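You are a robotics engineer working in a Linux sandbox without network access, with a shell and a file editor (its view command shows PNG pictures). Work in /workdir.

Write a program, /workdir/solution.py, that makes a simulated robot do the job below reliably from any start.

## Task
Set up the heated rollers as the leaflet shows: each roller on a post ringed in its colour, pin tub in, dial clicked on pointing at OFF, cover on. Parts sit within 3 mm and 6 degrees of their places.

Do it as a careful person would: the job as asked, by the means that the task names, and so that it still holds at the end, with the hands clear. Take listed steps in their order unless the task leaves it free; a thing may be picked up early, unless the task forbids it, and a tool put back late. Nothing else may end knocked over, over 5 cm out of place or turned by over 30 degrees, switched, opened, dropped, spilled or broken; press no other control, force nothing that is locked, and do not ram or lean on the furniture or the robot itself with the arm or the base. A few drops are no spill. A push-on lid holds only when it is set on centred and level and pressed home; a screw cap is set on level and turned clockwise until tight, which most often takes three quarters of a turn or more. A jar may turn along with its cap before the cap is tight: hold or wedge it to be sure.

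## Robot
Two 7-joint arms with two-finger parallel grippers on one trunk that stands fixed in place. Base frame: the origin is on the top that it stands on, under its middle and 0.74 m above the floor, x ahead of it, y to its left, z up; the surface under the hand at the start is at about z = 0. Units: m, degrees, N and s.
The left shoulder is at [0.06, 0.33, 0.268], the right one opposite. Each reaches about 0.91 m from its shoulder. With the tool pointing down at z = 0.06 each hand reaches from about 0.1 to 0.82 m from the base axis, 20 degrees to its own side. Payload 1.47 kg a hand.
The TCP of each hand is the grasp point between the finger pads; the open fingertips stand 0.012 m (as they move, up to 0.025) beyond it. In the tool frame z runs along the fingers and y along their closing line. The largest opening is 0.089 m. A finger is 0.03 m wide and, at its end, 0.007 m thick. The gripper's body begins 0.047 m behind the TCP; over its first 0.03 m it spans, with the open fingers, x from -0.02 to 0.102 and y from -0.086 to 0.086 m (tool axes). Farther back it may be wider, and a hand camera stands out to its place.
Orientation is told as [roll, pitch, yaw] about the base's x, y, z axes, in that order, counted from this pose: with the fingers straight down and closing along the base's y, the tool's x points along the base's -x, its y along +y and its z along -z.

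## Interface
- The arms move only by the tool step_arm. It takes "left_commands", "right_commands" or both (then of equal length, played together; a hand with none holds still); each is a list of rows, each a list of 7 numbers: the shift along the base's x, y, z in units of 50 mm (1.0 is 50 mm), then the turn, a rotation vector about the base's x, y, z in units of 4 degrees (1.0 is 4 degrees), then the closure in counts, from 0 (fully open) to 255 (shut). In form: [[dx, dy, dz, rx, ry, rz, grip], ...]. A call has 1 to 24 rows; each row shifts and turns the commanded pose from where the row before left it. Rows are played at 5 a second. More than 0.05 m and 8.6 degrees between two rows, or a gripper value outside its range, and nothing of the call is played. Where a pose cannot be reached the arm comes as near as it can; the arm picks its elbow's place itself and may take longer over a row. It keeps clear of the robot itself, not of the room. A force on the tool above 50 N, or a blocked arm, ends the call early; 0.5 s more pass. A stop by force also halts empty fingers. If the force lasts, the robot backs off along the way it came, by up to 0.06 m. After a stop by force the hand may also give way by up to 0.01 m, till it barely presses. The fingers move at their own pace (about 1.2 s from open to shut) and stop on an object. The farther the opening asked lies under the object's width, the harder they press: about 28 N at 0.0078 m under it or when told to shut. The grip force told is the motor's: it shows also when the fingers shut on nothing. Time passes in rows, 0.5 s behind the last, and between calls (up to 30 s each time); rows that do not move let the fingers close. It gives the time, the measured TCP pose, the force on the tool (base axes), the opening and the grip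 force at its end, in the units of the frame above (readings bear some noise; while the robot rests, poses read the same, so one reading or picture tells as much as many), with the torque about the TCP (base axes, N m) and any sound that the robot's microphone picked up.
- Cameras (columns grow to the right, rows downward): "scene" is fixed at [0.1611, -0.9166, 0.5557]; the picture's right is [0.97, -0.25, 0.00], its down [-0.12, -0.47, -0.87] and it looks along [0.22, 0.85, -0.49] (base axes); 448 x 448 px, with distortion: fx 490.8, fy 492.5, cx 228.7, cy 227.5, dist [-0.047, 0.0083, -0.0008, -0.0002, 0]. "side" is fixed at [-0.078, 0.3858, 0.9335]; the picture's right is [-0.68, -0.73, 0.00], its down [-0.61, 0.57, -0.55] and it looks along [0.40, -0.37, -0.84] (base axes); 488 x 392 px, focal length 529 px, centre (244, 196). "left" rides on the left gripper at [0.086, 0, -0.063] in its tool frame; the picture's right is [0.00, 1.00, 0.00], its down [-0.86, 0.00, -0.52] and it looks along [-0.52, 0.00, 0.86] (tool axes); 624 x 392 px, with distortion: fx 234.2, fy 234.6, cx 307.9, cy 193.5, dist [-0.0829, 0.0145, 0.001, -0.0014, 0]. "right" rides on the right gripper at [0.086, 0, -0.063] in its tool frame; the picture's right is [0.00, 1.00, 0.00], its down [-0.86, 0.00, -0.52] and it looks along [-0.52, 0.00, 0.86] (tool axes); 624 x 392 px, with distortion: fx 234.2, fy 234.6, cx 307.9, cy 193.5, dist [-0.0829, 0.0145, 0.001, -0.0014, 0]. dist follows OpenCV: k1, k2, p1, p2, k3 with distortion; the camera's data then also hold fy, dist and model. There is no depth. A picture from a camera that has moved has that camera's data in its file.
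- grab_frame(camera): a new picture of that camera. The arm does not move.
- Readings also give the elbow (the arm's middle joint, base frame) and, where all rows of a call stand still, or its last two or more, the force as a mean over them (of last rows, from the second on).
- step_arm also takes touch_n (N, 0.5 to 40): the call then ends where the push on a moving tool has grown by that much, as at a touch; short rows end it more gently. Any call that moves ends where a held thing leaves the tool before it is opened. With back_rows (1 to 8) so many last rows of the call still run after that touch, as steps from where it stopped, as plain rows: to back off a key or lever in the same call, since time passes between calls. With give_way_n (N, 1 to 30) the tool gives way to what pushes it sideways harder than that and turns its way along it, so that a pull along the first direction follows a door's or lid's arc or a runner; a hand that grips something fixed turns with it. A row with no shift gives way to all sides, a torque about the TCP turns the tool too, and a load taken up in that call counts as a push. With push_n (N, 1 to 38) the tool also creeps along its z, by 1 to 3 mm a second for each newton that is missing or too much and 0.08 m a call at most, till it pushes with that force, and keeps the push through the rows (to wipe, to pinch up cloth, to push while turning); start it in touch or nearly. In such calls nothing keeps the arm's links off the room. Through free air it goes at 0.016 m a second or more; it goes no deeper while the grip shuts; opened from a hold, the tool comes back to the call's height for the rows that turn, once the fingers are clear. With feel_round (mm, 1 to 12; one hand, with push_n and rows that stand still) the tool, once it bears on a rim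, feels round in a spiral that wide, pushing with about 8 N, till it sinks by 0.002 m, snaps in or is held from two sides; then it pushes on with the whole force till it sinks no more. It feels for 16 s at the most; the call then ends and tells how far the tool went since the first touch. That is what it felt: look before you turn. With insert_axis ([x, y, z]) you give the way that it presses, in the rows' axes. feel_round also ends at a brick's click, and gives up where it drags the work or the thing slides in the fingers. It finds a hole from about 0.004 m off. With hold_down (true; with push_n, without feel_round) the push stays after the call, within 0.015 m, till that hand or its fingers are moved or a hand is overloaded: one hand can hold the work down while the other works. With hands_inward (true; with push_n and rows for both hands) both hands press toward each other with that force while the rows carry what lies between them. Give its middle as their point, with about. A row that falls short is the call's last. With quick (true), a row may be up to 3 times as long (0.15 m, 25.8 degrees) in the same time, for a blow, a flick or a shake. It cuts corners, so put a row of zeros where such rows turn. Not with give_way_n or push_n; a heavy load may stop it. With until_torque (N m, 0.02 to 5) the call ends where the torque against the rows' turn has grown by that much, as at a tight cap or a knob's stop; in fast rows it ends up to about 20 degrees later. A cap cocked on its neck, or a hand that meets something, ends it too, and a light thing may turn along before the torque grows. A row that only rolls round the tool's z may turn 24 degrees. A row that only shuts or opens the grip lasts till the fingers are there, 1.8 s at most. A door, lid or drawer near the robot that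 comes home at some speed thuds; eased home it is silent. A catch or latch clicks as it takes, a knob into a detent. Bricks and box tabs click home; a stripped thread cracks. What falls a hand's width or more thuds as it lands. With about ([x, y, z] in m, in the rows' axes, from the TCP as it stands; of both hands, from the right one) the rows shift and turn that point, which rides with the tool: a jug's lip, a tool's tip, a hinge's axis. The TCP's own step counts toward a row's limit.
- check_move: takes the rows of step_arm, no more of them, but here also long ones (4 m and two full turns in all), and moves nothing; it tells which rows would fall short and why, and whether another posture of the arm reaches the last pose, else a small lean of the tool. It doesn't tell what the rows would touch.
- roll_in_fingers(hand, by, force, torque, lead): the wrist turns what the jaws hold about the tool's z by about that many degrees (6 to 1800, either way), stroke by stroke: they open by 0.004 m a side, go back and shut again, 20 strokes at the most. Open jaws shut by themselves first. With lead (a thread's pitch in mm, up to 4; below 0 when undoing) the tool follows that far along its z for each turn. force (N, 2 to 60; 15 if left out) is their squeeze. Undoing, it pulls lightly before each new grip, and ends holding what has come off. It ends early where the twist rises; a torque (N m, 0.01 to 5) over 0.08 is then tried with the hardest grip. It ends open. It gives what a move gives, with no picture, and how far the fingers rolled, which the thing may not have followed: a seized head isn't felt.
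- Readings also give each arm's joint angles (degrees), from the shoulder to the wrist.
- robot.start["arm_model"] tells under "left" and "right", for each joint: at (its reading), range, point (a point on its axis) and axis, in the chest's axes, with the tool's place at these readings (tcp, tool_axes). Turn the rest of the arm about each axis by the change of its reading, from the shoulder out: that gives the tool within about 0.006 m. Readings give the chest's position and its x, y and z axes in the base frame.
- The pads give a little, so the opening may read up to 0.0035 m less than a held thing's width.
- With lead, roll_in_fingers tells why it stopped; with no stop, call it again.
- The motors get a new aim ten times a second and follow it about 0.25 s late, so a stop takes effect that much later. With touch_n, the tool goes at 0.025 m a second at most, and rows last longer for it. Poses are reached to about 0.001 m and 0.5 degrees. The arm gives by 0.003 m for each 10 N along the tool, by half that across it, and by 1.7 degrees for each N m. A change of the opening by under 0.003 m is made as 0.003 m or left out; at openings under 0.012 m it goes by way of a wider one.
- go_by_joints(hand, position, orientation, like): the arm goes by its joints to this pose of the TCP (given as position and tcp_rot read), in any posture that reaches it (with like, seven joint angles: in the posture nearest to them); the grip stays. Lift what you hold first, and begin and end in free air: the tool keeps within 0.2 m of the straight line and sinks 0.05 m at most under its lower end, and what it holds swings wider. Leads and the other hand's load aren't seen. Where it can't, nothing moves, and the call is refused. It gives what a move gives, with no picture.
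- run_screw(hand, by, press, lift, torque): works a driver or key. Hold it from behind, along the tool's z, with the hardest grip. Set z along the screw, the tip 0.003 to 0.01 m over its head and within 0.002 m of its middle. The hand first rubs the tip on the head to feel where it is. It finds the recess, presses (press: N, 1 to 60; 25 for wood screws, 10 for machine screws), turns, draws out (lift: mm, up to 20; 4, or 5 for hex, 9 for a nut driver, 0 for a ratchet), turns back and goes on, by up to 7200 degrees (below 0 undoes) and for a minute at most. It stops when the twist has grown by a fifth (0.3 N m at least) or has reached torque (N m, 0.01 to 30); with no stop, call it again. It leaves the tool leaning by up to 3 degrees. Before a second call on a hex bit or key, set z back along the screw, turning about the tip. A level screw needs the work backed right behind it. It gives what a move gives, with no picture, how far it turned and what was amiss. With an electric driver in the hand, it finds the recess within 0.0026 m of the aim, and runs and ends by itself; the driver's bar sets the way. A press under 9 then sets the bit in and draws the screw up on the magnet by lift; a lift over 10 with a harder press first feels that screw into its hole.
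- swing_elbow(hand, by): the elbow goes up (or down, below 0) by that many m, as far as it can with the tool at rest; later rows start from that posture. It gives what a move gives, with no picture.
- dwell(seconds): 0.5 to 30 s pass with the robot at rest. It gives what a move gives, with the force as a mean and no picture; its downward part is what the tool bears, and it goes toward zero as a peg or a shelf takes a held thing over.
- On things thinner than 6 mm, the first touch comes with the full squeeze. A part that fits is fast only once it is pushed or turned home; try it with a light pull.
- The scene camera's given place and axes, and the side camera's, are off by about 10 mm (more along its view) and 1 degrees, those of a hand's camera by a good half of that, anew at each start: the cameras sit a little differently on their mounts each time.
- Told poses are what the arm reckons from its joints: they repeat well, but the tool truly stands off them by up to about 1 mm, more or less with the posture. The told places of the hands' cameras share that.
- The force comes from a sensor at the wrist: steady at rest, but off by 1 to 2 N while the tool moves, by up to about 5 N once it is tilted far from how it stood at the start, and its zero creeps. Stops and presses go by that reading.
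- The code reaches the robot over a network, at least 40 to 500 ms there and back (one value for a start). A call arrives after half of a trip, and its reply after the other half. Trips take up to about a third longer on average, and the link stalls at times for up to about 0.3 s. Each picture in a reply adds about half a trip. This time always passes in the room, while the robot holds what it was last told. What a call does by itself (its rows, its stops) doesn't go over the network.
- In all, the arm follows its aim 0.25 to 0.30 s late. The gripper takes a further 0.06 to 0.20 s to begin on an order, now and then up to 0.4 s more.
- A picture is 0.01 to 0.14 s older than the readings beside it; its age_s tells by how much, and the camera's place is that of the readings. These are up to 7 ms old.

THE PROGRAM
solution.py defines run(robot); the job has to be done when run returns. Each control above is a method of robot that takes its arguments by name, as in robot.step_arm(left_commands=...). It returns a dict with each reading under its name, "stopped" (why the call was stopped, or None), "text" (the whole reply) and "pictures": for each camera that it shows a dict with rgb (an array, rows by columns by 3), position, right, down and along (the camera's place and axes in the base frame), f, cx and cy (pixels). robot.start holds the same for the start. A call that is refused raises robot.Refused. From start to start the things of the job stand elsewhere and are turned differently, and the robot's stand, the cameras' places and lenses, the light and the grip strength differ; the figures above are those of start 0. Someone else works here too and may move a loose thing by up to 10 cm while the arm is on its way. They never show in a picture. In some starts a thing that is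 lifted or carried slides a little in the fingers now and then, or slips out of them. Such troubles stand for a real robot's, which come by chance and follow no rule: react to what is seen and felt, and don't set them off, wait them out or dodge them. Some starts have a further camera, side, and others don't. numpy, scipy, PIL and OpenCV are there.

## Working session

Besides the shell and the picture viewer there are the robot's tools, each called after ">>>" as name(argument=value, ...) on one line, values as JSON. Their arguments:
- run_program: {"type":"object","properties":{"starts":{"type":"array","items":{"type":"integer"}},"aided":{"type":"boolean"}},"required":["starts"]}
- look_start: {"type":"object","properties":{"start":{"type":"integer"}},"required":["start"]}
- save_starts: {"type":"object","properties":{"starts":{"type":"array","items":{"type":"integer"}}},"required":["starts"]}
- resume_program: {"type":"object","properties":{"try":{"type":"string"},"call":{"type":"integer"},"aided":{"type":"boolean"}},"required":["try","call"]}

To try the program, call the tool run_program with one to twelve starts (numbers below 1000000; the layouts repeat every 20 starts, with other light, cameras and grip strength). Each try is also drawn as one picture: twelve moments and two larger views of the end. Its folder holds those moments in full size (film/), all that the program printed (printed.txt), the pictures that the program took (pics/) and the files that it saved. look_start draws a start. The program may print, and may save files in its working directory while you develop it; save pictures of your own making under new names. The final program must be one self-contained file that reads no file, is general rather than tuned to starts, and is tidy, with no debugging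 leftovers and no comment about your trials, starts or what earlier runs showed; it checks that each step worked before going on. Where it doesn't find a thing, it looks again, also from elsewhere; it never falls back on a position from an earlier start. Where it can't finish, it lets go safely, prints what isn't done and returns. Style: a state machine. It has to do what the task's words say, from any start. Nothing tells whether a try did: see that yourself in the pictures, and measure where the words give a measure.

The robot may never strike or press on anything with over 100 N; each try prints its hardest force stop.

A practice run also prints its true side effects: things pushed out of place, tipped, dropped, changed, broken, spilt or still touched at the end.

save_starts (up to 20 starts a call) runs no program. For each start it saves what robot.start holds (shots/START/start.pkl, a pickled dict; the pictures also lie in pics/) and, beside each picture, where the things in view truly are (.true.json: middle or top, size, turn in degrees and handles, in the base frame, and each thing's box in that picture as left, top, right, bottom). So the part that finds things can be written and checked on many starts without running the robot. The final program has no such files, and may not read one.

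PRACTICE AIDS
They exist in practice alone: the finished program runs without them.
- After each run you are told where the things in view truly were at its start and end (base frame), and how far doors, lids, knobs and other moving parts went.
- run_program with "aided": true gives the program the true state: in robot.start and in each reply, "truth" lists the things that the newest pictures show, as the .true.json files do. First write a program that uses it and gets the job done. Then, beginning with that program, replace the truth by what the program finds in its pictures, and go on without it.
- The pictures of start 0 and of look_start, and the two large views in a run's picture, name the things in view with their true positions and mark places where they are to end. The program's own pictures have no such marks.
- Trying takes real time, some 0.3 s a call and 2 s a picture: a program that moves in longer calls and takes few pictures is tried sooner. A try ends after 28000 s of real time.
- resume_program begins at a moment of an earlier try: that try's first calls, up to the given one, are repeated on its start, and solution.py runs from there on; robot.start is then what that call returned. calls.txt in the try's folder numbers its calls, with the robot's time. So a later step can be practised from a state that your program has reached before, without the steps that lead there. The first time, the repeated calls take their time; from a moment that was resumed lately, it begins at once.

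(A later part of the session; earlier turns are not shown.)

>>> run_program(starts=[202,211,203,206,208,209], aided=true)

```text
start 202: the program ran to its end; ended at 1112 s after 669 calls; force stops 0; side effects: none; picture: runs/022_start202/film.png
truly, at the start (base frame, m): roller heater middle [0.283, -0.063, 0.051], turned 167.0 degrees; pink hair roller middle [0.422, 0.35, 0.042], turned -90.0 degrees; pink hair roller middle [0.358, 0.191, 0.042], turned 14.0 degrees; pink hair roller middle [0.188, 0.397, 0.019], turned 72.0 degrees; purple hair roller middle [0.437, 0.283, 0.042], turned -135.0 degrees; purple hair roller middle [0.422, 0.152, 0.042], turned -90.0 degrees; purple hair roller middle [0.294, 0.329, 0.042], turned -150.0 degrees; purple hair roller middle [0.184, 0.145, 0.016], turned -89.0 degrees; teal hair roller middle [0.422, 0.218, 0.042], turned -90.0 degrees; teal hair roller middle [0.319, 0.388, 0.04], turned -92.0 degrees; teal hair roller middle [0.371, 0.138, 0.042], turned 26.0 degrees; teal hair roller middle [0.325, 0.262, 0.042], turned -50.0 degrees; pin tub middle [0.233, -0.279, 0.033], turned -97.0 degrees; roller cover middle [0.392, -0.394, 0.065], turned -91.0 degrees; heat dial middle [0.258, -0.42, 0.017], turned 53.0 degrees; pink t-shirt middle [0.388, 0.531, 0.048], its own corners (two of the hem, then the upper outer ends) [[0.38, 0.625, 0.008], [0.407, 0.521, 0.006], [0.259, 0.611, 0.016], [0.448, 0.6, 0.005]], the middle of its top edge [0.356, 0.42, 0.008], 12% lying open
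truly, at the end (base frame, m): roller heater middle [0.283, -0.063, 0.051], turned 167.0 degrees; pink hair roller middle [0.38, -0.143, 0.084], turned 163.0 degrees; pink hair roller middle [0.31, -0.127, 0.084], turned 4.0 degrees; pink hair roller middle [0.242, -0.111, 0.084], turned -52.0 degrees; purple hair roller middle [0.406, -0.09, 0.084], turned 155.0 degrees; purple hair roller middle [0.297, -0.065, 0.084], turned -100.0 degrees; purple hair roller middle [0.352, -0.076, 0.084], turned 161.0 degrees; purple hair roller middle [0.242, -0.051, 0.084], turned 149.0 degrees; teal hair roller middle [0.418, -0.035, 0.084], turned -146.0 degrees; teal hair roller middle [0.255, 0.003, 0.084], turned 62.0 degrees; teal hair roller middle [0.309, -0.009, 0.084], turned 8.0 degrees; teal hair roller middle [0.365, -0.022, 0.084], turned -50.0 degrees; pin tub middle [0.15, -0.086, 0.067], turned -11.0 degrees; roller cover middle [0.325, -0.072, 0.099], turned -13.0 degrees; heat dial middle [0.173, 0.014, 0.051], turned 167.0 degrees; pink t-shirt middle [0.388, 0.532, 0.048], its own corners (two of the hem, then the upper outer ends) [[0.38, 0.626, 0.008], [0.407, 0.521, 0.006], [0.259, 0.612, 0.016], [0.448, 0.601, 0.005]], the middle of its top edge [0.356, 0.421, 0.008], 12% lying open
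grasp: the fingers met something on their way to the pink roller
carry: the left arm was stopped on its way (stopped (left hand): the held thing left the tool; the commanded pose is now the measured one)
The heated rollers are set up.

start 211: the program ran to its end; ended at 763 s after 542 calls; force stops 0; side effects: none; picture: runs/022_start211/film.png
truly, at the start (base frame, m): roller heater middle [0.295, -0.092, 0.051], turned -14.0 degrees; pink hair roller middle [0.422, 0.35, 0.042], turned -90.0 degrees; pink hair roller middle [0.36, 0.218, 0.042], turned -73.0 degrees; pink hair roller middle [0.258, 0.35, 0.042], turned -90.0 degrees; purple hair roller middle [0.398, 0.281, 0.042], turned -120.0 degrees; purple hair roller middle [0.44, 0.142, 0.042], turned 90.0 degrees; purple hair roller middle [0.183, 0.291, 0.016], turned 88.0 degrees; purple hair roller middle [0.265, 0.184, 0.042], turned -86.0 degrees; teal hair roller middle [0.45, 0.22, 0.042], turned -118.0 degrees; teal hair roller middle [0.342, 0.335, 0.042], turned -99.0 degrees; teal hair roller middle [0.351, 0.09, 0.012], turned -3.0 degrees; teal hair roller middle [0.333, 0.276, 0.042], turned -138.0 degrees; pin tub middle [0.254, -0.286, 0.033], turned -11.0 degrees; roller cover middle [0.429, -0.414, 0.065], turned 9.0 degrees; heat dial middle [0.252, -0.367, 0.017], turned -91.0 degrees; roller set leaflet middle [0.61, -0.075, 0.133], turned -90.0 degrees
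truly, at the end (base frame, m): roller heater middle [0.295, -0.092, 0.051], turned -14.0 degrees; pink hair roller middle [0.2, -0.01, 0.084], turned 149.0 degrees; pink hair roller middle [0.335, -0.044, 0.084], turned -83.0 degrees; pink hair roller middle [0.267, -0.028, 0.084], turned -145.0 degrees; purple hair roller middle [0.172, -0.064, 0.084], turned -156.0 degrees; purple hair roller middle [0.226, -0.077, 0.084], turned 88.0 degrees; purple hair roller middle [0.335, -0.104, 0.084], turned 25.0 degrees; purple hair roller middle [0.281, -0.09, 0.084], turned -78.0 degrees; teal hair roller middle [0.213, -0.131, 0.084], turned 143.0 degrees; teal hair roller middle [0.267, -0.145, 0.084], turned -146.0 degrees; teal hair roller middle [0.158, -0.118, 0.084], turned 91.0 degrees; teal hair roller middle [0.322, -0.159, 0.084], turned -142.0 degrees; pin tub middle [0.427, -0.072, 0.067], turned 33.0 degrees; roller cover middle [0.255, -0.082, 0.099], turned -14.0 degrees; heat dial middle [0.403, -0.171, 0.051], turned -14.0 degrees; pink t-shirt middle [0.388, 0.531, 0.048], its own corners (two of the hem, then the upper outer ends) [[0.38, 0.625, 0.008], [0.407, 0.521, 0.006], [0.259, 0.611, 0.016], [0.448, 0.6, 0.005]], the middle of its top edge [0.356, 0.42, 0.008], 12% lying open
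The heated rollers are set up.

start 203: the program ran to its end; ended at 836 s after 533 calls; force stops 0; side effects: none; picture: runs/022_start203/film.png
truly, at the start (base frame, m): roller heater middle [0.262, -0.154, 0.051], turned -3.0 degrees; pink hair roller middle [0.422, 0.25, 0.042], turned -90.0 degrees; pink hair roller middle [0.362, 0.144, 0.042], turned 2.0 degrees; pink hair roller middle [0.178, 0.252, 0.019], turned -91.0 degrees; purple hair roller middle [0.422, 0.184, 0.042], turned -90.0 degrees; purple hair roller middle [0.387, 0.051, 0.042], turned -67.0 degrees; purple hair roller middle [0.258, 0.184, 0.042], turned -90.0 degrees; purple hair roller middle [0.261, 0.071, 0.042], turned 3.0 degrees; teal hair roller middle [0.412, 0.137, 0.042], turned 75.0 degrees; teal hair roller middle [0.33, 0.261, 0.042], turned -41.0 degrees; teal hair roller middle [0.32, 0.05, 0.042], turned 31.0 degrees; teal hair roller middle [0.348, 0.208, 0.042], turned 147.0 degrees; pin tub middle [0.243, -0.457, 0.033], turned -168.0 degrees; roller cover middle [0.399, -0.501, 0.065], turned -90.0 degrees; heat dial middle [0.267, -0.56, 0.017], turned -56.0 degrees; roller board middle [0.34, 0.151, 0.004], turned -90.0 degrees
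truly, at the end (base frame, m): roller heater middle [0.262, -0.154, 0.051], turned -3.0 degrees; pink hair roller middle [0.153, -0.091, 0.084], turned -98.0 degrees; pink hair roller middle [0.223, -0.097, 0.084], turned -62.0 degrees; pink hair roller middle [0.293, -0.1, 0.084], turned 16.0 degrees; purple hair roller middle [0.192, -0.153, 0.084], turned -133.0 degrees; purple hair roller middle [0.304, -0.159, 0.084], turned -76.0 degrees; purple hair roller middle [0.136, -0.149, 0.084], turned -84.0 degrees; purple hair roller middle [0.248, -0.156, 0.084], turned 16.0 degrees; teal hair roller middle [0.188, -0.208, 0.084], turned -82.0 degrees; teal hair roller middle [0.245, -0.211, 0.084], turned -142.0 degrees; teal hair roller middle [0.132, -0.204, 0.084], turned -137.0 degrees; teal hair roller middle [0.3, -0.215, 0.084], turned 153.0 degrees; pin tub middle [0.389, -0.109, 0.067], turned -98.0 degrees; roller cover middle [0.221, -0.151, 0.099], turned -3.0 degrees; heat dial middle [0.383, -0.212, 0.051], turned -4.0 degrees; pink t-shirt middle [0.388, 0.431, 0.048], its own corners (two of the hem, then the upper outer ends) [[0.379, 0.525, 0.008], [0.407, 0.421, 0.006], [0.259, 0.512, 0.016], [0.447, 0.5, 0.005]], the middle of its top edge [0.355, 0.321, 0.008], 12% lying open
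The heated rollers are set up.

start 206: the program ran to its end; ended at 982 s after 544 calls; force stops 0; side effects: none; picture: runs/022_start206/film.png
truly, at the start (base frame, m): roller heater middle [0.326, -0.076, 0.051], turned 79.0 degrees; pink hair roller middle [0.422, 0.35, 0.042], turned -90.0 degrees; pink hair roller middle [0.34, 0.218, 0.042], turned -90.0 degrees; pink hair roller middle [0.282, 0.353, 0.042], turned 67.0 degrees; purple hair roller middle [0.422, 0.284, 0.042], turned -90.0 degrees; purple hair roller middle [0.437, 0.157, 0.042], turned -145.0 degrees; purple hair roller middle [0.275, 0.298, 0.042], turned 2.0 degrees; purple hair roller middle [0.276, 0.191, 0.042], turned -83.0 degrees; teal hair roller middle [0.448, 0.221, 0.042], turned 94.0 degrees; teal hair roller middle [0.374, 0.386, 0.041], turned 177.0 degrees; teal hair roller middle [0.34, 0.152, 0.042], turned -90.0 degrees; teal hair roller middle [0.364, 0.313, 0.042], turned -102.0 degrees; pin tub middle [0.245, -0.331, 0.033], turned -90.0 degrees; roller cover middle [0.399, -0.401, 0.065], turned -90.0 degrees; heat dial middle [0.231, -0.485, 0.017], turned -98.0 degrees; roller set leaflet middle [0.596, 0.026, 0.133], turned -85.0 degrees
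truly, at the end (base frame, m): roller heater middle [0.326, -0.076, 0.051], turned 79.0 degrees; pink hair roller middle [0.263, -0.107, 0.084], turned 150.0 degrees; pink hair roller middle [0.276, -0.038, 0.084], turned -93.0 degrees; pink hair roller middle [0.25, -0.175, 0.084], turned -70.0 degrees; purple hair roller middle [0.326, -0.09, 0.084], turned -118.0 degrees; purple hair roller middle [0.304, -0.201, 0.084], turned 137.0 degrees; purple hair roller middle [0.315, -0.145, 0.084], turned 49.0 degrees; purple hair roller middle [0.336, -0.036, 0.084], turned -69.0 degrees; teal hair roller middle [0.37, -0.156, 0.084], turned 75.0 degrees; teal hair roller middle [0.391, -0.046, 0.084], turned -119.0 degrees; teal hair roller middle [0.381, -0.101, 0.084], turned -84.0 degrees; teal hair roller middle [0.359, -0.21, 0.084], turned -104.0 degrees; pin tub middle [0.298, 0.056, 0.067], turned -9.0 degrees; roller cover middle [0.319, -0.119, 0.099], turned -101.0 degrees; heat dial middle [0.399, 0.036, 0.051], turned 80.0 degrees; pink t-shirt middle [0.388, 0.531, 0.048], its own corners (two of the hem, then the upper outer ends) [[0.379, 0.625, 0.008], [0.407, 0.521, 0.006], [0.259, 0.612, 0.016], [0.447, 0.6, 0.005]], the middle of its top edge [0.355, 0.421, 0.008], 12% lying open
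approach: the pink roller is no longer where it was
The heated rollers are set up.

start 208: the program ran to its end; ended at 2012 s after 1027 calls; force stops 0; side effects: none; picture: runs/022_start208/film.png
truly, at the start (base frame, m): roller heater middle [0.338, -0.185, 0.051], turned -88.0 degrees; pink hair roller middle [0.403, 0.257, 0.042], turned 5.0 degrees; pink hair roller middle [0.358, 0.102, 0.042], turned 1.0 degrees; pink hair roller middle [0.283, 0.251, 0.042], turned 75.0 degrees; purple hair roller middle [0.496, 0.199, 0.016], turned -100.0 degrees; purple hair roller middle [0.424, 0.085, 0.042], turned -128.0 degrees; purple hair roller middle [0.191, 0.197, 0.016], turned 90.0 degrees; purple hair roller middle [0.2, 0.089, 0.034], turned -175.0 degrees; teal hair roller middle [0.438, 0.135, 0.042], turned 5.0 degrees; teal hair roller middle [0.34, 0.25, 0.042], turned -90.0 degrees; teal hair roller middle [0.354, 0.053, 0.042], turned 144.0 degrees; teal hair roller middle [0.356, 0.173, 0.042], turned -36.0 degrees; pin tub middle [0.24, -0.476, 0.033], turned -78.0 degrees; roller cover middle [0.399, -0.501, 0.065], turned -90.0 degrees; heat dial middle [0.241, -0.557, 0.017], turned 18.0 degrees; roller board middle [0.34, 0.151, 0.004], turned -90.0 degrees
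truly, at the end (base frame, m): roller heater middle [0.338, -0.185, 0.051], turned -88.0 degrees; pink hair roller middle [0.39, -0.071, 0.084], turned -6.0 degrees; pink hair roller middle [0.395, -0.211, 0.084], turned -73.0 degrees; pink hair roller middle [0.393, -0.141, 0.084], turned -3.0 degrees; purple hair roller middle [0.337, -0.228, 0.084], turned -126.0 degrees; purple hair roller middle [0.333, -0.116, 0.084], turned -140.0 degrees; purple hair roller middle [0.306, -0.212, 0.084], turned 74.0 degrees; purple hair roller middle [0.331, -0.06, 0.084], turned -174.0 degrees; teal hair roller middle [0.275, -0.061, 0.084], turned -26.0 degrees; teal hair roller middle [0.279, -0.173, 0.084], turned -93.0 degrees; teal hair roller middle [0.281, -0.23, 0.084], turned 165.0 degrees; teal hair roller middle [0.277, -0.117, 0.084], turned -40.0 degrees; pin tub middle [0.24, -0.476, 0.033], turned -78.0 degrees; roller cover middle [0.399, -0.501, 0.065], turned -90.0 degrees; heat dial middle [0.241, -0.557, 0.017], turned 18.0 degrees; pink t-shirt middle [0.388, 0.431, 0.048], its own corners (two of the hem, then the upper outer ends) [[0.38, 0.525, 0.008], [0.407, 0.421, 0.006], [0.259, 0.511, 0.016], [0.448, 0.5, 0.005]], the middle of its top edge [0.355, 0.32, 0.008], 12% lying open
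grasp: the left hand did not arrive (stopped in row 4 (left hand): the held thing left the tool; the commanded pose is now the measured one)
inspect: something does not sit right on the heater
choose_harder: no purple roller can be reached
choose_harder: no purple roller can be reached
choose_harder: no purple roller can be reached
choose_harder: no purple roller can be reached
choose_harder: no purple roller can be reached
choose_harder: no purple roller can be reached
choose_harder: no purple roller can be reached
choose_harder: no purple roller can be reached
choose_harder: no purple roller can be reached
choose_harder: no purple roller can be reached
choose_harder: no purple roller can be reached
choose_harder: no purple roller can be reached
choose_harder: no purple roller can be reached
Not done: purple roller, pin tub, dial, cover

start 209: the program ran to its end; ended at 775 s after 508 calls; force stops 0; side effects: none; picture: runs/022_start209/film.png
truly, at the start (base frame, m): roller heater middle [0.297, -0.096, 0.051], turned -165.0 degrees; pink hair roller middle [0.404, 0.357, 0.042], turned 6.0 degrees; pink hair roller middle [0.343, 0.212, 0.042], turned -92.0 degrees; pink hair roller middle [0.266, 0.347, 0.042], turned -92.0 degrees; purple hair roller middle [0.39, 0.269, 0.042], turned -13.0 degrees; purple hair roller middle [0.409, 0.122, 0.042], turned -57.0 degrees; purple hair roller middle [0.264, 0.281, 0.042], turned -92.0 degrees; purple hair roller middle [0.168, 0.2, 0.034], turned -18.0 degrees; teal hair roller middle [0.417, 0.195, 0.042], turned -120.0 degrees; teal hair roller middle [0.354, 0.365, 0.042], turned -74.0 degrees; teal hair roller middle [0.311, 0.086, 0.012], turned -178.0 degrees; teal hair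 roller middle [0.346, 0.278, 0.042], turned -92.0 degrees; pin tub middle [0.245, -0.331, 0.033], turned -90.0 degrees; roller cover middle [0.399, -0.401, 0.065], turned -90.0 degrees; heat dial middle [0.236, -0.479, 0.017], turned 47.0 degrees; pink t-shirt middle [0.388, 0.531, 0.048], its own corners (two of the hem, then the upper outer ends) [[0.38, 0.625, 0.008], [0.407, 0.521, 0.006], [0.259, 0.611, 0.016], [0.448, 0.6, 0.005]], the middle of its top edge [0.356, 0.42, 0.008], 12% lying open
truly, at the end (base frame, m): roller heater middle [0.296, -0.096, 0.051], turned -165.0 degrees; pink hair roller middle [0.352, -0.139, 0.084], turned -60.0 degrees; pink hair roller middle [0.284, -0.157, 0.084], turned -91.0 degrees; pink hair roller middle [0.419, -0.122, 0.084], turned -150.0 degrees; purple hair roller middle [0.255, -0.104, 0.084], turned -29.0 degrees; purple hair roller middle [0.418, -0.061, 0.084], turned -59.0 degrees; purple hair roller middle [0.31, -0.09, 0.084], turned -55.0 degrees; purple hair roller middle [0.364, -0.076, 0.084], turned -16.0 degrees; teal hair roller middle [0.35, -0.021, 0.084], turned -136.0 degrees; teal hair roller middle [0.404, -0.007, 0.084], turned -108.0 degrees; teal hair roller middle [0.241, -0.05, 0.084], turned -109.0 degrees; teal hair roller middle [0.295, -0.036, 0.084], turned -123.0 degrees; pin tub middle [0.19, -0.178, 0.067], turned -22.0 degrees; roller cover middle [0.338, -0.083, 0.099], turned 15.0 degrees; heat dial middle [0.164, -0.079, 0.051], turned -166.0 degrees; pink t-shirt middle [0.388, 0.531, 0.048], its own corners (two of the hem, then the upper outer ends) [[0.38, 0.625, 0.008], [0.407, 0.521, 0.006], [0.259, 0.611, 0.016], [0.448, 0.6, 0.005]], the middle of its top edge [0.356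, 0.42, 0.008], 12% lying open
The heated rollers are set up.
```

```bash
cd /workdir/runs; for r in 022_start*; do echo == $r; grep "END\|TROUBLE\|SLIDE\|SHUN\|REFUSED" $r/log.txt | cut -c1-220 | head -14; done; cat ../dev/lg
```

```text
== 022_start202
[262] TRUEHOLD purp before [ 2.2 -0.4  1.6] after [ 0.6 -1.7  0.9] tilt true 0 before 0 after 0 SLIDE
[349] TRUEHOLD teal before [ 2.5 -0.2 -1.3] after [ 2.4  0.1 -1.3] tilt true 1 before 0 after 0 SLIDE
[533] TROUBLE the fingers met something on their way to the pink roller
[676] TROUBLE the left arm was stopped on its way (stopped (left hand): the held thing left the tool; the commanded pose is now the measured one)
[1077] TRUEHOLD cove before [ 2.9  1.3 -1.4] after [ 2.7  1.2 -1.3] tilt true 0 before 0 after 0 SLIDE
[1111] END pink 0.1/0/0 | pink 1.8/0/0 | pink 1.6/0/0 | purp 0.8/0/0 | purp 1.0/0/0 | purp 0.9/0/0 | purp 1.2/0/0 | teal 1.3/0/0 | teal 0.5/0/0 | teal 1.4/0/0 | teal 0.7/0/0 | pin  1.4/0/0 | dial 1.5/0/0 | cove 1.0/0/0 c
== 022_start203
[384] TRUEHOLD teal before [2.4 0.3 1.3] after [0.8 0.5 0.8] tilt true 0 before 0 after 0 SLIDE
[802] TRUEHOLD cove before [ 2.2  0.9 -1.5] after [ 2.8  1.  -1.6] tilt true 0 before 0 after 0 SLIDE
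[835] END pink 0.2/0/0 | pink 1.6/0/0 | pink 0.2/0/0 | purp 1.0/0/0 | purp 1.5/0/0 | purp 1.1/0/0 | purp 0.8/0/0 | teal 0.1/0/0 | teal 0.5/0/0 | teal 1.1/0/0 | teal 0.6/0/0 | pin  1.3/0/0 | dial 1.4/0/-1 | cove 1.5/0/0 c
== 022_start206
[136] TROUBLE the pink roller is no longer where it was
[268] TRUEHOLD pink before [-2.  -0.4 -1.9] after [-0.1 -0.2 -0.8] tilt true 0 before 0 after 1 SLIDE
[980] END pink 0.9/0/0 | pink 0.1/0/0 | pink 0.4/0/0 | purp 0.6/0/0 | purp 0.8/0/0 | purp 1.0/0/0 | purp 0.4/0/0 | teal 1.3/0/0 | teal 0.7/0/0 | teal 0.9/0/0 | teal 0.4/0/0 | pin  1.4/0/0 | dial 0.9/0/1 | cove 1.8/0/0 cl
== 022_start208
[126] TRUEHOLD pink before [2.1 0.8 1.5] after [0.4 1.2 1. ] tilt true 0 before 0 after 1 SLIDE
[171] TRUEHOLD pink before [2.4 0.2 8. ] after [ 1.7 -0.5 -0.9] tilt true 0 before 0 after 1 SLIDE
[245] TRUEHOLD purp before [-0.1  0.8 17.1] after [-2.5  1.   6.4] tilt true 2 before 0 after 6 SLIDE
[247] TRUEHOLD purp before [-2.9  0.1  6.5] after [-2.8  0.1  6.2] tilt true 4 before 0 after 0 SLIDE
[482] TROUBLE the left hand did not arrive (stopped in row 4 (left hand): the held thing left the tool; the commanded pose is now the measured one)
[593] TRUEHOLD teal before [-2.7  0.5  0.6] after [-2.5 -0.2  0.6] tilt true 0 before 0 after 0 SLIDE
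[708] TRUEHOLD purp before [-27.9   1.   14.3] after [-38.1   1.6  20.8] tilt true 51 before 0 after 3 SLIDE
[710] TRUEHOLD purp before [-37.9   1.5  20.6] after [-39.1   1.1  20.5] tilt true 55 before 0 after 0 SLIDE
[745] TROUBLE something does not sit right on the heater
[821] TROUBLE no purple roller can be reached
[918] TROUBLE no purple roller can be reached
[1010] TROUBLE no purple roller can be reached
[1110] TROUBLE no purple roller can be reached
[1205] TROUBLE no purple roller can be reached
== 022_start209
[774] END pink 0.3/0/0 | pink 0.8/0/0 | pink 0.5/0/0 | purp 1.1/0/0 | purp 0.4/0/0 | purp 0.6/0/0 | purp 0.7/0/0 | teal 0.9/0/0 | teal 1.1/0/0 | teal 0.4/0/0 | teal 0.4/0/0 | pin  0.6/0/0 | dial 0.4/0/-1 | cove 2.5/0/0 c
== 022_start211
[762] END pink 0.7/0/0 | pink 0.7/0/0 | pink 0.4/0/0 | purp 0.7/0/0 | purp 0.2/0/0 | purp 0.7/0/0 | purp 0.2/0/0 | teal 0.4/0/0 | teal 0.5/0/0 | teal 0.3/0/0 | teal 1.0/0/0 | pin  0.7/0/0 | dial 1.0/0/0 | cove 1.4/0/0 cl
#!/bin/bash
# lg run from to : compact log between times
awk -v a=$2 -v b=$3 '{t=substr($1,2,length($1)-2)+0} /^\[/&&t>=a&&t<=b{print}' /workdir/runs/$1/log.txt | grep -v "${4:-LOOK\|go_b\|seated?}" | sed 's/stopped in row \([0-9]*\) ([a-z ]*): the force on the tool changed.*/TOUCH \1/; s/; the commanded pose.*//' | cut -c1-${W:-170}
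```

```bash
cd /workdir/dev && W=210 ./lg 022_start208 225 262; echo ...; W=210 ./lg 022_start208 455 490; echo ...;  W=230 ./lg 022_start208 655 750
```

```text
[226]   step l 1  [0.3952, -0.212, 0.1773] [0.1, -0.3, 32.3] F [-0.1, -0.4, 0.3] w 0.0421   
[230]   step l 4  [0.1998, 0.0895, 0.1204] [0.0, -0.2, 99.7] F [0.3, -0.4, -0.6] w 0.0421   
[231] refit sup 1.00 [60] [ 0.68   -0.1088 -0.0528] [ 0.0155 -0.0112 -0.0002] ev 1.3
[231] STATE grasp s026
[232]   step l 1  [0.201, 0.0899, 0.1198] [0.1, -0.1, 99.7] F [0.1, -0.1, -0.2] w 0.0421   
[236]   step l 13 {'touch_n': 4} [0.2013, 0.0905, 0.0708] [0.1, 0.2, 100.2] F [0.3, -0.1, -0.5] w 0.0421   
[238]   step l 1  [0.2016, 0.0902, 0.0705] [0.0, 0.2, 100.2] F [0.4, -0.6, 0.3] w 0.0316   
[240]   step l 5  [0.2014, 0.0909, 0.1208] [0.0, 0.2, 100.2] F [0.0, -0.3, -0.6] w 0.0312   
[241]   step l 4  [0.2011, 0.0899, 0.2246] [0.0, 0.2, 100.2] F [0.3, -0.5, -0.7] w 0.0312   
[241] STATE carry s027
[243] STATE align s028
[244]   step l 2  [0.3308, -0.059, 0.198] [0.0, 0.0, 107.2] F [0.4, -0.2, -0.4] w 0.0312   
[245] hold firm  [17] [57] [ 0.8 -0.5  0.2] [ 0.   0.1 -0. ]
[245] hold slid * [41] [59] [ 4.8 -0.2 10.9] [ 0.1 -5.8  0. ]
[245] TRUEHOLD purp before [-0.1  0.8 17.1] after [-2.5  1.   6.4] tilt true 2 before 0 after 6 SLIDE
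[245] heater sup 0.94 [216] [0.4923 0.3191 0.1757] [ 0.0266 -0.0134 -0.0199]
[247]   step l 1  [0.3304, -0.0517, 0.1906] [0.0, 5.8, 107.5] F [0.3, -0.2, -0.3] w 0.0312   
[247] hold firm * [40] [59] [0.1 0.  0.2] [ 0.1 -0.2  0. ]
[247] hold slid  [54] [66] [-6.3 -0.4  7.4] [0.1 5.9 0. ]
[247] TRUEHOLD purp before [-2.9  0.1  6.5] after [-2.8  0.1  6.2] tilt true 4 before 0 after 0 SLIDE
[247] heater sup 0.96 [230] [ 0.0118 -0.0884 -0.0976] [ 0.0257 -0.0178  0.0114]
[249]   step l 1  [0.3295, -0.0514, 0.1877] [0.5, 5.8, 107.1] F [0.4, -0.4, -0.1] w 0.0312   
[249] STATE insert s029
[252]   step l 11 {'touch_n': 12} [0.3293, -0.0512, 0.1723] [0.3, 6.3, 107.5] F [-1.7, -1.3, 0.5] w 0.0312   
[255]   step l 15 {'touch_n': 8} [0.3305, -0.055, 0.1372] [0.1, 6.5, 107.4] F [0.1, -0.4, 0.6] w 0.0312  TOUCH 15
[255] height 0.006631015346851898
[255] STATE release s030
[257]   step l 1  [0.3305, -0.055, 0.1371] [0.1, 6.5, 107.4] F [0.2, 0.0, 0.0] w 0.0425   
[258]   step l 5  [0.3302, -0.0553, 0.1869] [0.1, 6.5, 107.4] F [0.1, 0.1, -0.4] w 0.0425   
[259] STATE choose s031
[259] PLAN purple roller [0.4245 0.0863 0.0079] tilt 0 left phi 0 cost 0.4 seat  [ 34.  -6.  -0. 124.   0.  62. -42.]
[259] STATE approach s032
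...
[456]   step l 11 {'touch_n': 12} [0.2803, -0.1717, 0.1619] [-0.2, -0.4, -147.7] F [0.3, 0.0, 0.0] w 0.025   
[460]   step l 15 {'touch_n': 8} [0.2806, -0.1724, 0.1209] [-0.2, -0.4, -147.7] F [-0.4, 1.1, 5.4] w 0.025   
[460]   step l 1  [0.2806, -0.1723, 0.1209] [-0.2, -0.4, -147.8] F [0.5, -0.3, 0.6] w 0.025   
[460] height 0.0004359897012942565
[460] STATE release s069
[462]   step l 1  [0.2806, -0.1723, 0.1207] [-0.2, -0.4, -147.7] F [0.5, -0.1, -0.2] w 0.0347   
[463]   step l 5  [0.2805, -0.1719, 0.171] [-0.1, -0.4, -147.7] F [0.2, -0.5, -0.2] w 0.0347   
[464]   step l 1  [0.2807, -0.173, 0.1771] [-0.1, -0.4, -147.7] F [0.2, -0.5, 0.1] w 0.0347   
[465] STATE choose s070
[465] PLAN teal roller [0.3544 0.0541 0.008 ] tilt 0 left phi 0 cost 0.5 seat  [ 43. -12.  -0. 130.   0.  62.  70.]
[465] STATE approach s071
[472]   step l 4  [0.3552, 0.0558, 0.1283] [0.2, -0.2, -153.3] F [0.0, -0.5, 0.0] w 0.0347   
[473] refit sup 1.00 [60] [ 0.3457 -0.3507  0.0389] [ 0.0309 -0.0111  0.0006] ev 1.3
[473] STATE grasp s072
[474]   step l 1  [0.3541, 0.053, 0.1282] [-0.2, 0.4, -152.8] F [0.3, -0.4, -0.2] w 0.0347   
[477]   step l 13 {'touch_n': 4} [0.3545, 0.0549, 0.0783] [0.1, -0.3, -152.8] F [0.5, -0.4, 0.2] w 0.0347   
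[479]   step l 1  [0.3544, 0.0549, 0.0782] [0.1, -0.3, -152.8] F [0.2, -0.3, 0.0] w 0.025   
[480]   step l 5  [0.3544, 0.0545, 0.1296] [0.2, -0.2, -152.8] F [0.1, -0.1, -0.5] w 0.025   
[482]   step l 4  [0.354, 0.0552, 0.2247] [0.1, -0.2, -152.8] F [0.2, -0.3, -0.2] w 0.0  stopped in row 4 (left hand): the held thing left the tool
[482] TROUBLE the left hand did not arrive (stopped in row 4 (left hand): the held thing left the tool
[482] STATE recover s073
[485]   step l 1  [0.354, 0.0552, 0.2244] [0.1, -0.2, -152.8] F [0.2, 0.0, -0.4] w 0.0347   
[485] STATE survey s074
...
[656] STATE set_aside s089
[658]   step r 4  [0.3811, 0.1797, 0.0931] [0.1, -0.1, 0.1] F [0.5, -0.8, -0.1] w 0.0308   
[659] hold firm * [50] [55] [-1.   1.3  0.4] [-0.   0.1 -0. ]
[659] hold slid  [51] [58] [-2.5  1.2  2.7] [-0.   0.7  0.1]
[659] TRUEHOLD purp before [0.4 0.4 0.2] after [ 1.5 -1.  -0.2] tilt true 90 before 90 after 90 
[660]   step r 1  [0.3787, 0.179, 0.0932] [0.1, -0.1, 0.1] F [0.8, -0.8, -0.1] w 0.0308   
[664]   step r 14 {'touch_n': 3} [0.3805, 0.1785, 0.0438] [-0.1, 0.0, -0.1] F [0.6, -1.2, 1.0] w 0.0308  TOUCH 14
[664] STATE release s090
[665]   step r 1  [0.3805, 0.1785, 0.0438] [-0.2, 0.0, -0.1] F [0.4, -1.3, 0.3] w 0.0417   
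[666]   step r 5  [0.3803, 0.1784, 0.0937] [-0.1, 0.0, -0.1] F [0.5, -1.0, 0.2] w 0.0417   
[668]   step r 3  [0.3811, 0.1788, 0.1778] [-0.4, 0.1, -0.2] F [0.5, -1.3, 0.4] w 0.0417   
[668] STATE choose s091
[668] STATE choose_harder s092
[676] PLAN purple roller [0.424 0.18  0.024] tilt 90 right phi -45 cost 5.7 seat  [ 69.  19.   4. 109. -59.  53. 110.]
[676] STATE approach s093
[691]   step r 4  [0.3591, 0.1807, 0.091] [0.0, 45.0, 179.9] F [0.3, -0.9, 0.7] w 0.0417   
[692] refit sup 1.00 [50] [ 0.0652 -5.3225 -0.0038] [-0.     -0.0015 -0.1711] ev 0.0
[692] STATE grasp s094
[693]   step r 1  [0.3592, 0.1745, 0.0905] [0.0, 45.0, 179.9] F [0.3, -0.9, 0.4] w 0.0417   
[696]   step r 13 {'touch_n': 4} [0.3577, 0.1754, 0.0395] [0.0, 45.0, 179.9] F [0.2, -1.0, 0.3] w 0.0417   
[698]   step r 1  [0.3576, 0.1753, 0.0394] [0.0, 45.0, 179.9] F [0.2, -0.9, 0.5] w 0.032   
[699]   step r 5  [0.3571, 0.1752, 0.0894] [0.0, 44.9, 179.9] F [0.1, -1.0, -0.4] w 0.032   
[701]   step r 4  [0.3575, 0.1752, 0.1877] [-0.2, 45.0, 179.8] F [0.1, -1.1, -0.1] w 0.032   
[701] STATE carry s095
[705] STATE align s096
[707]   step r 2  [0.3528, -0.165, 0.1936] [-0.5, -45.3, -161.9] F [0.4, -1.3, -0.2] w 0.032   
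[708] hold firm  [1] [19] [ 0.  -0.3  0. ] [ 0. -0. -0.]
[708] hold slid * [6] [22] [ 8.8 -0.6 -5.7] [ 0.   3.7 -0. ]
[708] TRUEHOLD purp before [-27.9   1.   14.3] after [-38.1   1.6  20.8] tilt true 51 before 0 after 3 SLIDE
[708] heater sup 0.88 [65] [-1.898  -0.5683  0.3661] [ 0.0099 -0.0026 -0.0855]
[709]   step r 2  [0.3409, -0.1695, 0.1776] [0.3, -48.8, -163.1] F [0.7, -1.2, 0.1] w 0.032   
[710] hold firm * [4] [23] [1.2 0.4 0.1] [-0.   0.1  0. ]
[710] hold slid  [7] [23] [ 6.2  0.3 -3.9] [ 0. -2.  0.]
[710] TRUEHOLD purp before [-37.9   1.5  20.6] after [-39.1   1.1  20.5] tilt true 55 before 0 after 0 SLIDE
[710] heater sup 0.84 [43] [-0.445  -0.0974  0.4951] [ 0.015   0.0043 -0.0301]
[711]   step r 1  [0.3411, -0.169, 0.1759] [0.3, -48.7, -163.1] F [0.8, -1.4, -0.3] w 0.032   
[711] STATE insert s097
[714]   step r 11 {'touch_n': 12} [0.3393, -0.1692, 0.1604] [-0.3, -49.0, -162.4] F [0.6, -2.0, 1.1] w 0.032   
[717]   step r 15 {'touch_n': 8} [0.3415, -0.1693, 0.1185] [-0.5, -49.1, -162.4] F [2.2, -1.6, 2.8] w 0.0312   
[718]   step r 1  [0.3419, -0.1695, 0.1183] [-0.4, -49.0, -162.4] F [1.4, -1.5, 1.2] w 0.0312   
[718] height -0.0005512904844810623
[718] STATE release s098
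[720]   step r 1  [0.3426, -0.1693, 0.1184] [-0.4, -49.0, -162.5] F [0.5, -1.4, 0.7] w 0.0417   
[721]   step r 5  [0.3425, -0.1697, 0.1691] [-0.4, -48.9, -162.5] F [0.2, -1.3, 0.0] w 0.0417   
[722]   step r 2  [0.342, -0.1687, 0.2019] [-0.5, -49.3, -162.4] F [0.3, -1.2, 0.2] w 0.0417   
[723] STATE inspect s099
[745] heater [ 0.3379 -0.1849 -0.    ] [ 0.0375 -0.9993] 0.9183884297520661 [ 0.0008  0.0059  0.0064  0.0009 -0.0022  0.0033]
[745] TROUBLE something does not sit right on the heater
[745] STATE recover s100
[749] STATE survey s101
```

```bash
cd /workdir/dev && grep "LOOK" /workdir/runs/022_start208/log.txt | awk '{t=substr($1,2,length($1)-2)+0} (t>=168&&t<=174)||(t>=243&&t<=248)||(t>=690&&t<=724)'; cat sh.py; cat src/30_view.py
```

```text
[171] LOOK 24 right look
[173] LOOK 25 right look
[245] LOOK 32 left look
[247] LOOK 33 left look
[692] LOOK 78 right look
[708] LOOK 79 right look
[710] LOOK 80 right look
[723] LOOK 81 right look
from off import *
run=sys.argv[1]; ims=[]
for n in sys.argv[2:]:
    d=pickle.load(open(f'/workdir/runs/{run}/w{int(n):03d}.pkl','rb')); im=d['pic']['rgb'][...,::-1].copy(); cv2.putText(im,n,(5,20),0,0.6,(0,255,0),2); ims.append(im)
while len(ims)%2: ims.append(ims[0]*0)
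cv2.imwrite('/workdir/view/a.png',np.vstack([np.hstack(ims[i:i+2]) for i in range(0,len(ims),2)]))
# ---------------------------------------------------------------- pictures

HUES = {"pink": (336, 19, 0.24), "purple": (266, 24, 0.28), "teal": (181, 24, 0.26),
        "yellow": (45, 10, 0.60), "wood": (29, 13, 0.25), "blue": (220, 15, 0.55)}


def ramp(value, low, high):
    return np.clip((value - low) / (high - low), 0, 1)


def neutral_gain(pictures):
    """Channel gains that turn the pale parts of these pictures grey."""
    pixels = np.concatenate([picture["rgb"][::3, ::3].reshape(-1, 3) for picture in pictures]) / 255
    top = pixels.max(1)
    pale = pixels[(top > 0.5) & (top < 0.98) & (top - pixels.min(1) < 0.25 * top)]
    if len(pale) < 100:
        return np.ones(3)
    return 1 / np.median(pale / pale.mean(1, keepdims=True), axis=0)


class Camera:
    """What is learnt about one hand camera: its colour cast and how it truly sits on its mount."""

    def __init__(self, gain):
        self.gain = gain
        self.correction = np.zeros(6)
        self.calibrated = False


class View:
    """One picture of a hand camera. tool is the TCP's pose; links are the robot's solids that may show in it."""

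    def __init__(self, picture, camera, tool, opening, links=()):
        self.camera, self.tool, self.opening, self.links = camera, tool, opening, links
        self.rgb = picture["rgb"]
        axes = np.c_[picture["right"], picture["down"], picture["along"]]
        self.told = Pose(picture["position"], Rotation.from_matrix(axes).as_matrix())
        self.focal = np.array([picture["f"], picture.get("fy", picture["f"])], float)
        self.centre = np.array([picture["cx"], picture["cy"]], float)
        self.dist = np.array(picture.get("dist", np.zeros(5)), float)
        self.size = np.array(self.rgb.shape[1::-1])
        self.cache = {}

    def eye(self, correction=None):
        correction = self.camera.correction if correction is None else correction
        return self.told @ Pose(correction[:3], turn(correction[3:]))

    def project(self, points, eye=None):
        q = (eye or self.eye()).local(points)
        depth = np.maximum(q[..., 2], 1e-3)
        x, y = q[..., 0] / depth, q[..., 1] / depth
        k1, k2, p1, p2, k3 = self.dist
        r = np.minimum(x * x + y * y, 4.0)
        bend = 1 + r * (k1 + r * (k2 + r * k3))
        return np.stack([x * bend + 2 * p1 * x * y + p2 * (r + 2 * x * x),
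                         y * bend + p1 * (r + 2 * y * y) + 2 * p2 * x * y], -1) * self.focal + self.centre

    def on_level(self, pixels, z):
        """Where the pixels' lines of sight meet the height z."""
        matrix = np.array([[self.focal[0], 0, self.centre[0]], [0, self.focal[1], self.centre[1]], [0, 0, 1]])
        plain = cv2.undistortPoints(np.array(pixels, float).reshape(-1, 1, 2), matrix, self.dist).reshape(-1, 2)
        eye = self.eye()
        rays = np.c_[plain, np.ones(len(plain))] @ eye.R.T
        return eye.p + rays * ((z - eye.p[2]) / np.minimum(rays[:, 2], -1e-3))[:, None]

    def channel(self, name):
        if name not in self.cache:
            self.cache[name] = self.compute(name).astype(np.float32)
        return self.cache[name]

    def compute(self, name):
        if name == "colour":
            return self.rgb / 255 * self.camera.gain
        if name == "hsv":
            return cv2.cvtColor(cv2.GaussianBlur(self.channel("colour"), (0, 0), 0.7), cv2.COLOR_RGB2HSV)
        hue, saturation, value = self.channel("hsv").transpose(2, 0, 1)
        if name == "white":
            return value * (1 - saturation)
        if name == "dark":
            return -0.5 * np.log(value + 0.06)
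        if name == "grey":
            return ramp(saturation, 0.36, 0.26) * ramp(value, 0.1, 0.16)
        if name == "roller":
            return np.max([self.channel(colour) for colour in ("pink", "purple", "teal")], 0)
        if name == "pale":
            return self.channel("grey") * ramp(value, 0.55, 0.7)
        if name == "black":
            dark = cv2.morphologyEx(self.channel("dark"), cv2.MORPH_CLOSE, np.ones((5, 5)))
            return ramp(cv2.morphologyEx(dark, cv2.MORPH_TOPHAT, np.ones((51, 51))), 0.1, 0.25)
        if name == "spark":
            return cv2.morphologyEx(self.channel("white"), cv2.MORPH_TOPHAT, np.ones((7, 7)))
        middle, spread, least = HUES[name]
        off = np.abs((hue - middle + 180) % 360 - 180)
        return (ramp(off, spread + 4, spread - 4) * ramp(saturation, least - 0.06, least + 0.06)
                * ramp(value, 0.05, 0.10))

    def free(self):
        """1 where the picture is neither hidden by the robot nor at its border."""
        key = ("free", self.camera.calibrated)
        if key not in self.cache:
            rows, columns = self.size[::-1] // 8
            ground = self.on_level(grid(np.arange(rows), np.arange(columns))[:, ::-1] * 8 + 3.5, 0)
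            hidden = np.zeros(len(ground), bool)
            for link in self.links:
                hidden |= crosses(link, ground, self.eye().p, 0)
            mask = cv2.resize(np.uint8(~hidden).reshape(rows, columns), tuple(self.size), 0, 0, 0, cv2.INTER_NEAREST)
            for solid in finger_solids(self.opening) + PALM_SOLIDS:
                pixels = np.clip(self.project(self.tool.at(solid.corners())), -2000, 2000)
                cv2.fillConvexPoly(mask, cv2.convexHull(np.round(pixels).astype(np.int32)), 0)
            width = 5 if self.camera.calibrated else 41
            mask = cv2.erode(mask, np.ones((width, width), np.uint8))
            mask[:3], mask[-3:], mask[:, :3], mask[:, -3:] = 0, 0, 0, 0
            self.cache[key] = mask.astype(np.float32)
        return self.cache[key]

    def read(self, name, points):
        return sample(self.channel(name), self.project(points))

    def sees(self, points, solids=(), margin=0.0005):
        """Which points lie in the picture with none of the solids before them."""
        seen = sample(self.free(), self.project(points)) > 0.99
        eye = self.eye().p
        for solid in solids:
            index = np.flatnonzero(seen)
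            if len(index):
                seen[index] = ~crosses(solid, points[index], eye, margin)
        return seen


def crosses(solid, points, eye, margin):
    """Whether the lines from the points to the eye pass through the solid."""
    start, end = solid.pose.local(points), solid.pose.local(eye)
    along = end - start
    along[np.abs(along) < 1e-9] = 1e-9
    round_solid = isinstance(solid, Cylinder)
    half = (solid.half[[0, 0, 1]] if round_solid else solid.half) + margin
    first, second = (-half - start) / along, (half - start) / along
    enter, leave = np.minimum(first, second).max(1), np.maximum(first, second).min(1)
    if round_solid:
        a, b = (along[:, :2] ** 2).sum(1), (along[:, :2] * start[:, :2]).sum(1)
        root = np.sqrt(np.maximum(b * b - a * ((start[:, :2] ** 2).sum(1) - half[0] ** 2), 0))
        enter, leave = np.maximum(enter, (-b - root) / a), np.minimum(leave, (-b + root) / a)
    return np.maximum(enter, 0.002 / np.linalg.norm(along, axis=1)) < np.minimum(leave, 1)


def sample(image, pixels):
    flat = np.clip(pixels.reshape(-1, 2), -9, 9999).astype(np.float32)
    count = len(flat)
    flat = np.concatenate([flat, np.zeros((1024 - count % 1024, 2), np.float32)]).reshape(-1, 1024, 2)
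    values = cv2.remap(image, flat, None, cv2.INTER_LINEAR, borderMode=cv2.BORDER_REPLICATE)
    return values.reshape((-1,) + image.shape[2:])[:count].reshape(pixels.shape[:-1] + image.shape[2:])


class Outline:
    """Points on a thing's edge in its own frame, with the edge's direction, the way out of it,
    and the channel that is higher inside than outside; with "colour", any change across the edge counts."""

    def __init__(self, points, tangents, outward, channel):
        self.points, self.channel = points, channel
        self.tangents = np.broadcast_to(tangents, points.shape)
        self.outward = np.broadcast_to(outward, points.shape)


def disc_outline(centre, radius, channel, count=24):
    ring = circle(count)
    return Outline(centre + ring * radius, np.cross(UP, ring), ring, channel)


def line_outline(start, end, outward, channel, count):
    share = np.linspace(0.06, 0.94, count)[:, None]
    return Outline(start + share * (end - start), unit(end - start), np.array(outward, float), channel)


def cylinder_outlines(eye, radius, low, high, channel, ends=(True, True), bevel=0.001):
    """The silhouette of a cylinder on the z axis as seen from eye."""
    ring = circle(28)
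    facing, distance = ring @ eye > radius, np.hypot(eye[0], eye[1])
    outlines = []
    for z, sign, wanted in ((low, -1, ends[0]), (high, 1, ends[1])):
        rim = ring[facing != (sign * (eye[2] - z) > 0)]
        if wanted and len(rim):
            from_side = np.abs(rim @ eye - radius)[:, None] > abs(eye[2] - z)
            points = rim * radius + UP * z - bevel * np.where(from_side, rim, sign * UP)
            outlines.append(Outline(points, np.cross(UP, rim), rim + sign * UP, channel))
    if distance > radius * 1.05:
        for sign in (-1, 1):
            side = turn(UP * sign * np.arccos(radius / distance)) @ unit([eye[0], eye[1], 0])
            count = int(np.clip((high - low) / 0.005, 3, 12))
            outlines.append(line_outline(side * radius + UP * low, side * radius + UP * high, side, channel, count))
    return outlines


def end_outlines(eye, radius, z, sign):
    """The edge between a cylinder's wall and its end at height z, if that end faces the eye."""
    ring = circle(28)[circle(28) @ eye > radius]
    facing = sign * (eye[2] - z) > 0.01 and len(ring)
    return [Outline(ring * radius + UP * z, np.cross(UP, ring), ring, "colour")] if facing else []


def box_outlines(eye, low, high, channel, spacing=0.004):
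    """The silhouette of an upright box as seen from eye."""
    bounds = np.array([low, high], float)
    outlines = []
    for i, j, k in ((0, 1, 2), (1, 2, 0), (2, 0, 1)):
        for side_i, side_j in grid((0, 1), (0, 1)):
            outward, start = np.zeros(3), bounds[0].copy()
            outward[[i, j]] = 2 * side_i - 1, 2 * side_j - 1
            start[[i, j]] = bounds[side_i, i], bounds[side_j, j]
            facing = (eye - start) * outward > 0
            if facing[i] != facing[j]:
                end = start.copy()
                end[k] = bounds[1, k]
                outlines.append(line_outline(start, end, outward, channel, int((end[k] - start[k]) / spacing) + 1))
    return outlines


def rectangle_outlines(frame, half, channel):
    """The edges of a rectangle that lies in the frame's x-y plane."""
    outlines = []
    for i, sign in grid((0, 1), (-1, 1)):
        outward, along = frame.R[:, i] * sign, frame.R[:, 1 - i] * half[1 - i]
        middle = frame.p + outward * half[i]
        outlines.append(line_outline(middle - along, middle + along, outward, channel, 24))
    return outlines


class Silhouette:
    """The points of a thing's outlines that a view should show, with their pixels and the way out across them."""

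    def __init__(self, view, pose, outlines, solids=()):
        self.view = view
        points, tangents, outward = (np.concatenate([getattr(o, name) for o in outlines])
                                     for name in ("points", "tangents", "outward"))
        seen = view.sees(pose.at(points), solids)
        self.points, self.channels = points[seen], np.concatenate([[o.channel] * len(o.points) for o in outlines])[seen]
        self.least = np.where(np.isin(self.channels, list(HUES)), 0.35, 0.07)
        self.pixels, ahead, beyond = view.project(pose.at([points, points + 1e-4 * tangents, points + 1e-4 * outward]))[:, seen]
        self.normals = unit((ahead - self.pixels)[:, ::-1] * (1, -1))
        self.normals *= np.where(((beyond - self.pixels) * self.normals).sum(1) < 0, -1, 1)[:, None]

    def drop(self, pixels, gap):
        """How much each point's channel falls across its row of pixels, from gap inside to gap outside."""
        drop, out = np.zeros(pixels.shape[:2]), gap * self.normals[:, None]
        for name in np.unique(self.channels):
            own = self.channels == name
            inside, outside = sample(self.view.channel(name), np.array([pixels[own] - out[own], pixels[own] + out[own]]))
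            if name == "colour":
                drop[own] = np.linalg.norm(inside - outside, axis=2) / np.sqrt((inside + outside).sum(2) + 0.5)
            else:
                drop[own] = inside - outside
        return drop

    def contrast(self, points):
        """How sharp the outline is in the picture, for each of several places of its points."""
        drop = self.drop(self.view.project(points).transpose(1, 0, 2), 1.5)
        return np.clip(drop / (2.5 * self.least[:, None]), -0.5, 1).sum(0)


def search(pose, outlines, views, steps, solids=(), pivot=None):
    """The pose at which the views show the sharpest outline, of those that these steps of the pivot give."""
    frame = pose @ (pivot or Pose(R=pose.R.T))
    turns, scores = turn(steps[:, 3:]), -0.01 * np.linalg.norm(steps, axis=1)
    for view in views:
        silhouette = Silhouette(view, pose, outlines(pose.local(view.eye().p)), solids)
        points = frame.local(pose.at(silhouette.points))
        scores += silhouette.contrast(frame.at(points @ turns.transpose(0, 2, 1) + steps[:, None, :3]))
    best = scores.argmax()
    return frame @ Pose(steps[best, :3], turns[best]) @ frame.inverse() @ pose


def span(half, step):
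    return np.arange(-half, half + step / 2, step)


class Edges:
    """Where a view shows the edges that a thing at this pose should have, searched within reach pixels."""

    def __init__(self, view, pose, outlines, reach, solids=()):
        silhouette = Silhouette(view, pose, outlines, solids)
        points, pixels, normals = silhouette.points, silhouette.pixels, silhouette.normals
        self.view, self.expected = view, len(points)

        offsets = span(reach, 0.5)
        drop = sum(silhouette.drop(pixels[:, None] + offsets[:, None] * normals[:, None], gap) for gap in (1, 1.5))
        best = np.argmax(drop * (1 - 0.4 * (offsets / reach) ** 2), 1)
        strong = drop[np.arange(len(best)), best] / 2 > silhouette.least

        # The colour's change across the edge, summed up, places it to a fraction of a pixel.
        found = offsets[best]
        for _ in range(2):
            across = found[:, None] + span(2.25, 0.5)
            colours = sample(view.channel("colour"), pixels[:, None] + across[..., None] * normals[:, None])
            outside = colours[:, -2:].mean(1, keepdims=True)
            change = colours[:, :2].mean(1, keepdims=True) - outside
            share = ((colours - outside) * change).sum(2) / ((change ** 2).sum(2) + 1e-6)
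            found = found + np.clip(0.5 * share.sum(1) - 2.5, -1, 1)
        good = strong & (sample(view.free(), pixels + (found[:, None] + 1) * normals) > 0.99)
        self.points, self.normals = points[good], normals[good]
        self.targets = ((pixels * normals).sum(1) + found)[good]

    def misfit(self, pose, eye=None):
        return (self.view.project(pose.at(self.points), eye) * self.normals).sum(1) - self.targets


class Fit:
    """A pose drawn onto the edges of several views. support is the share of its outline that they show."""

    def __init__(self, pose, outlines, views, spread, solids=(), reaches=(6, 4, 2.5, 2), pivot=None):
        """spread is how far the pose may be off, along and about the axes of the pivot, a frame on the thing;
        without one, along and about those of the base."""
        pivot = pivot or Pose(R=pose.R.T)
        start = pose @ pivot

        def prior(step):
            return (start.step_to(pose.nudged(step) @ pivot).reshape(2, 3) @ start.R).ravel() / spread

        for reach in reaches:
            edges = [Edges(view, pose, outlines(pose.local(view.eye().p)), reach, solids) for view in views]
            step = solve_robust(lambda x: np.concatenate([e.misfit(pose.nudged(x)) for e in edges]),
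                                np.zeros(6), prior, 0.6 * reach, 3)
            pose = pose.nudged(step)
        self.pose = pose
        self.hits = np.array([(np.abs(e.misfit(pose)) < 1.2).sum() for e in edges])
        self.expected = np.array([e.expected for e in edges])
        self.support = self.hits.sum() / max(self.expected.sum(), 12)
```

```bash
cd /workdir/dev && python sh.py 022_start208 24 32 33 78 79 81
```

```text
(no output)
```

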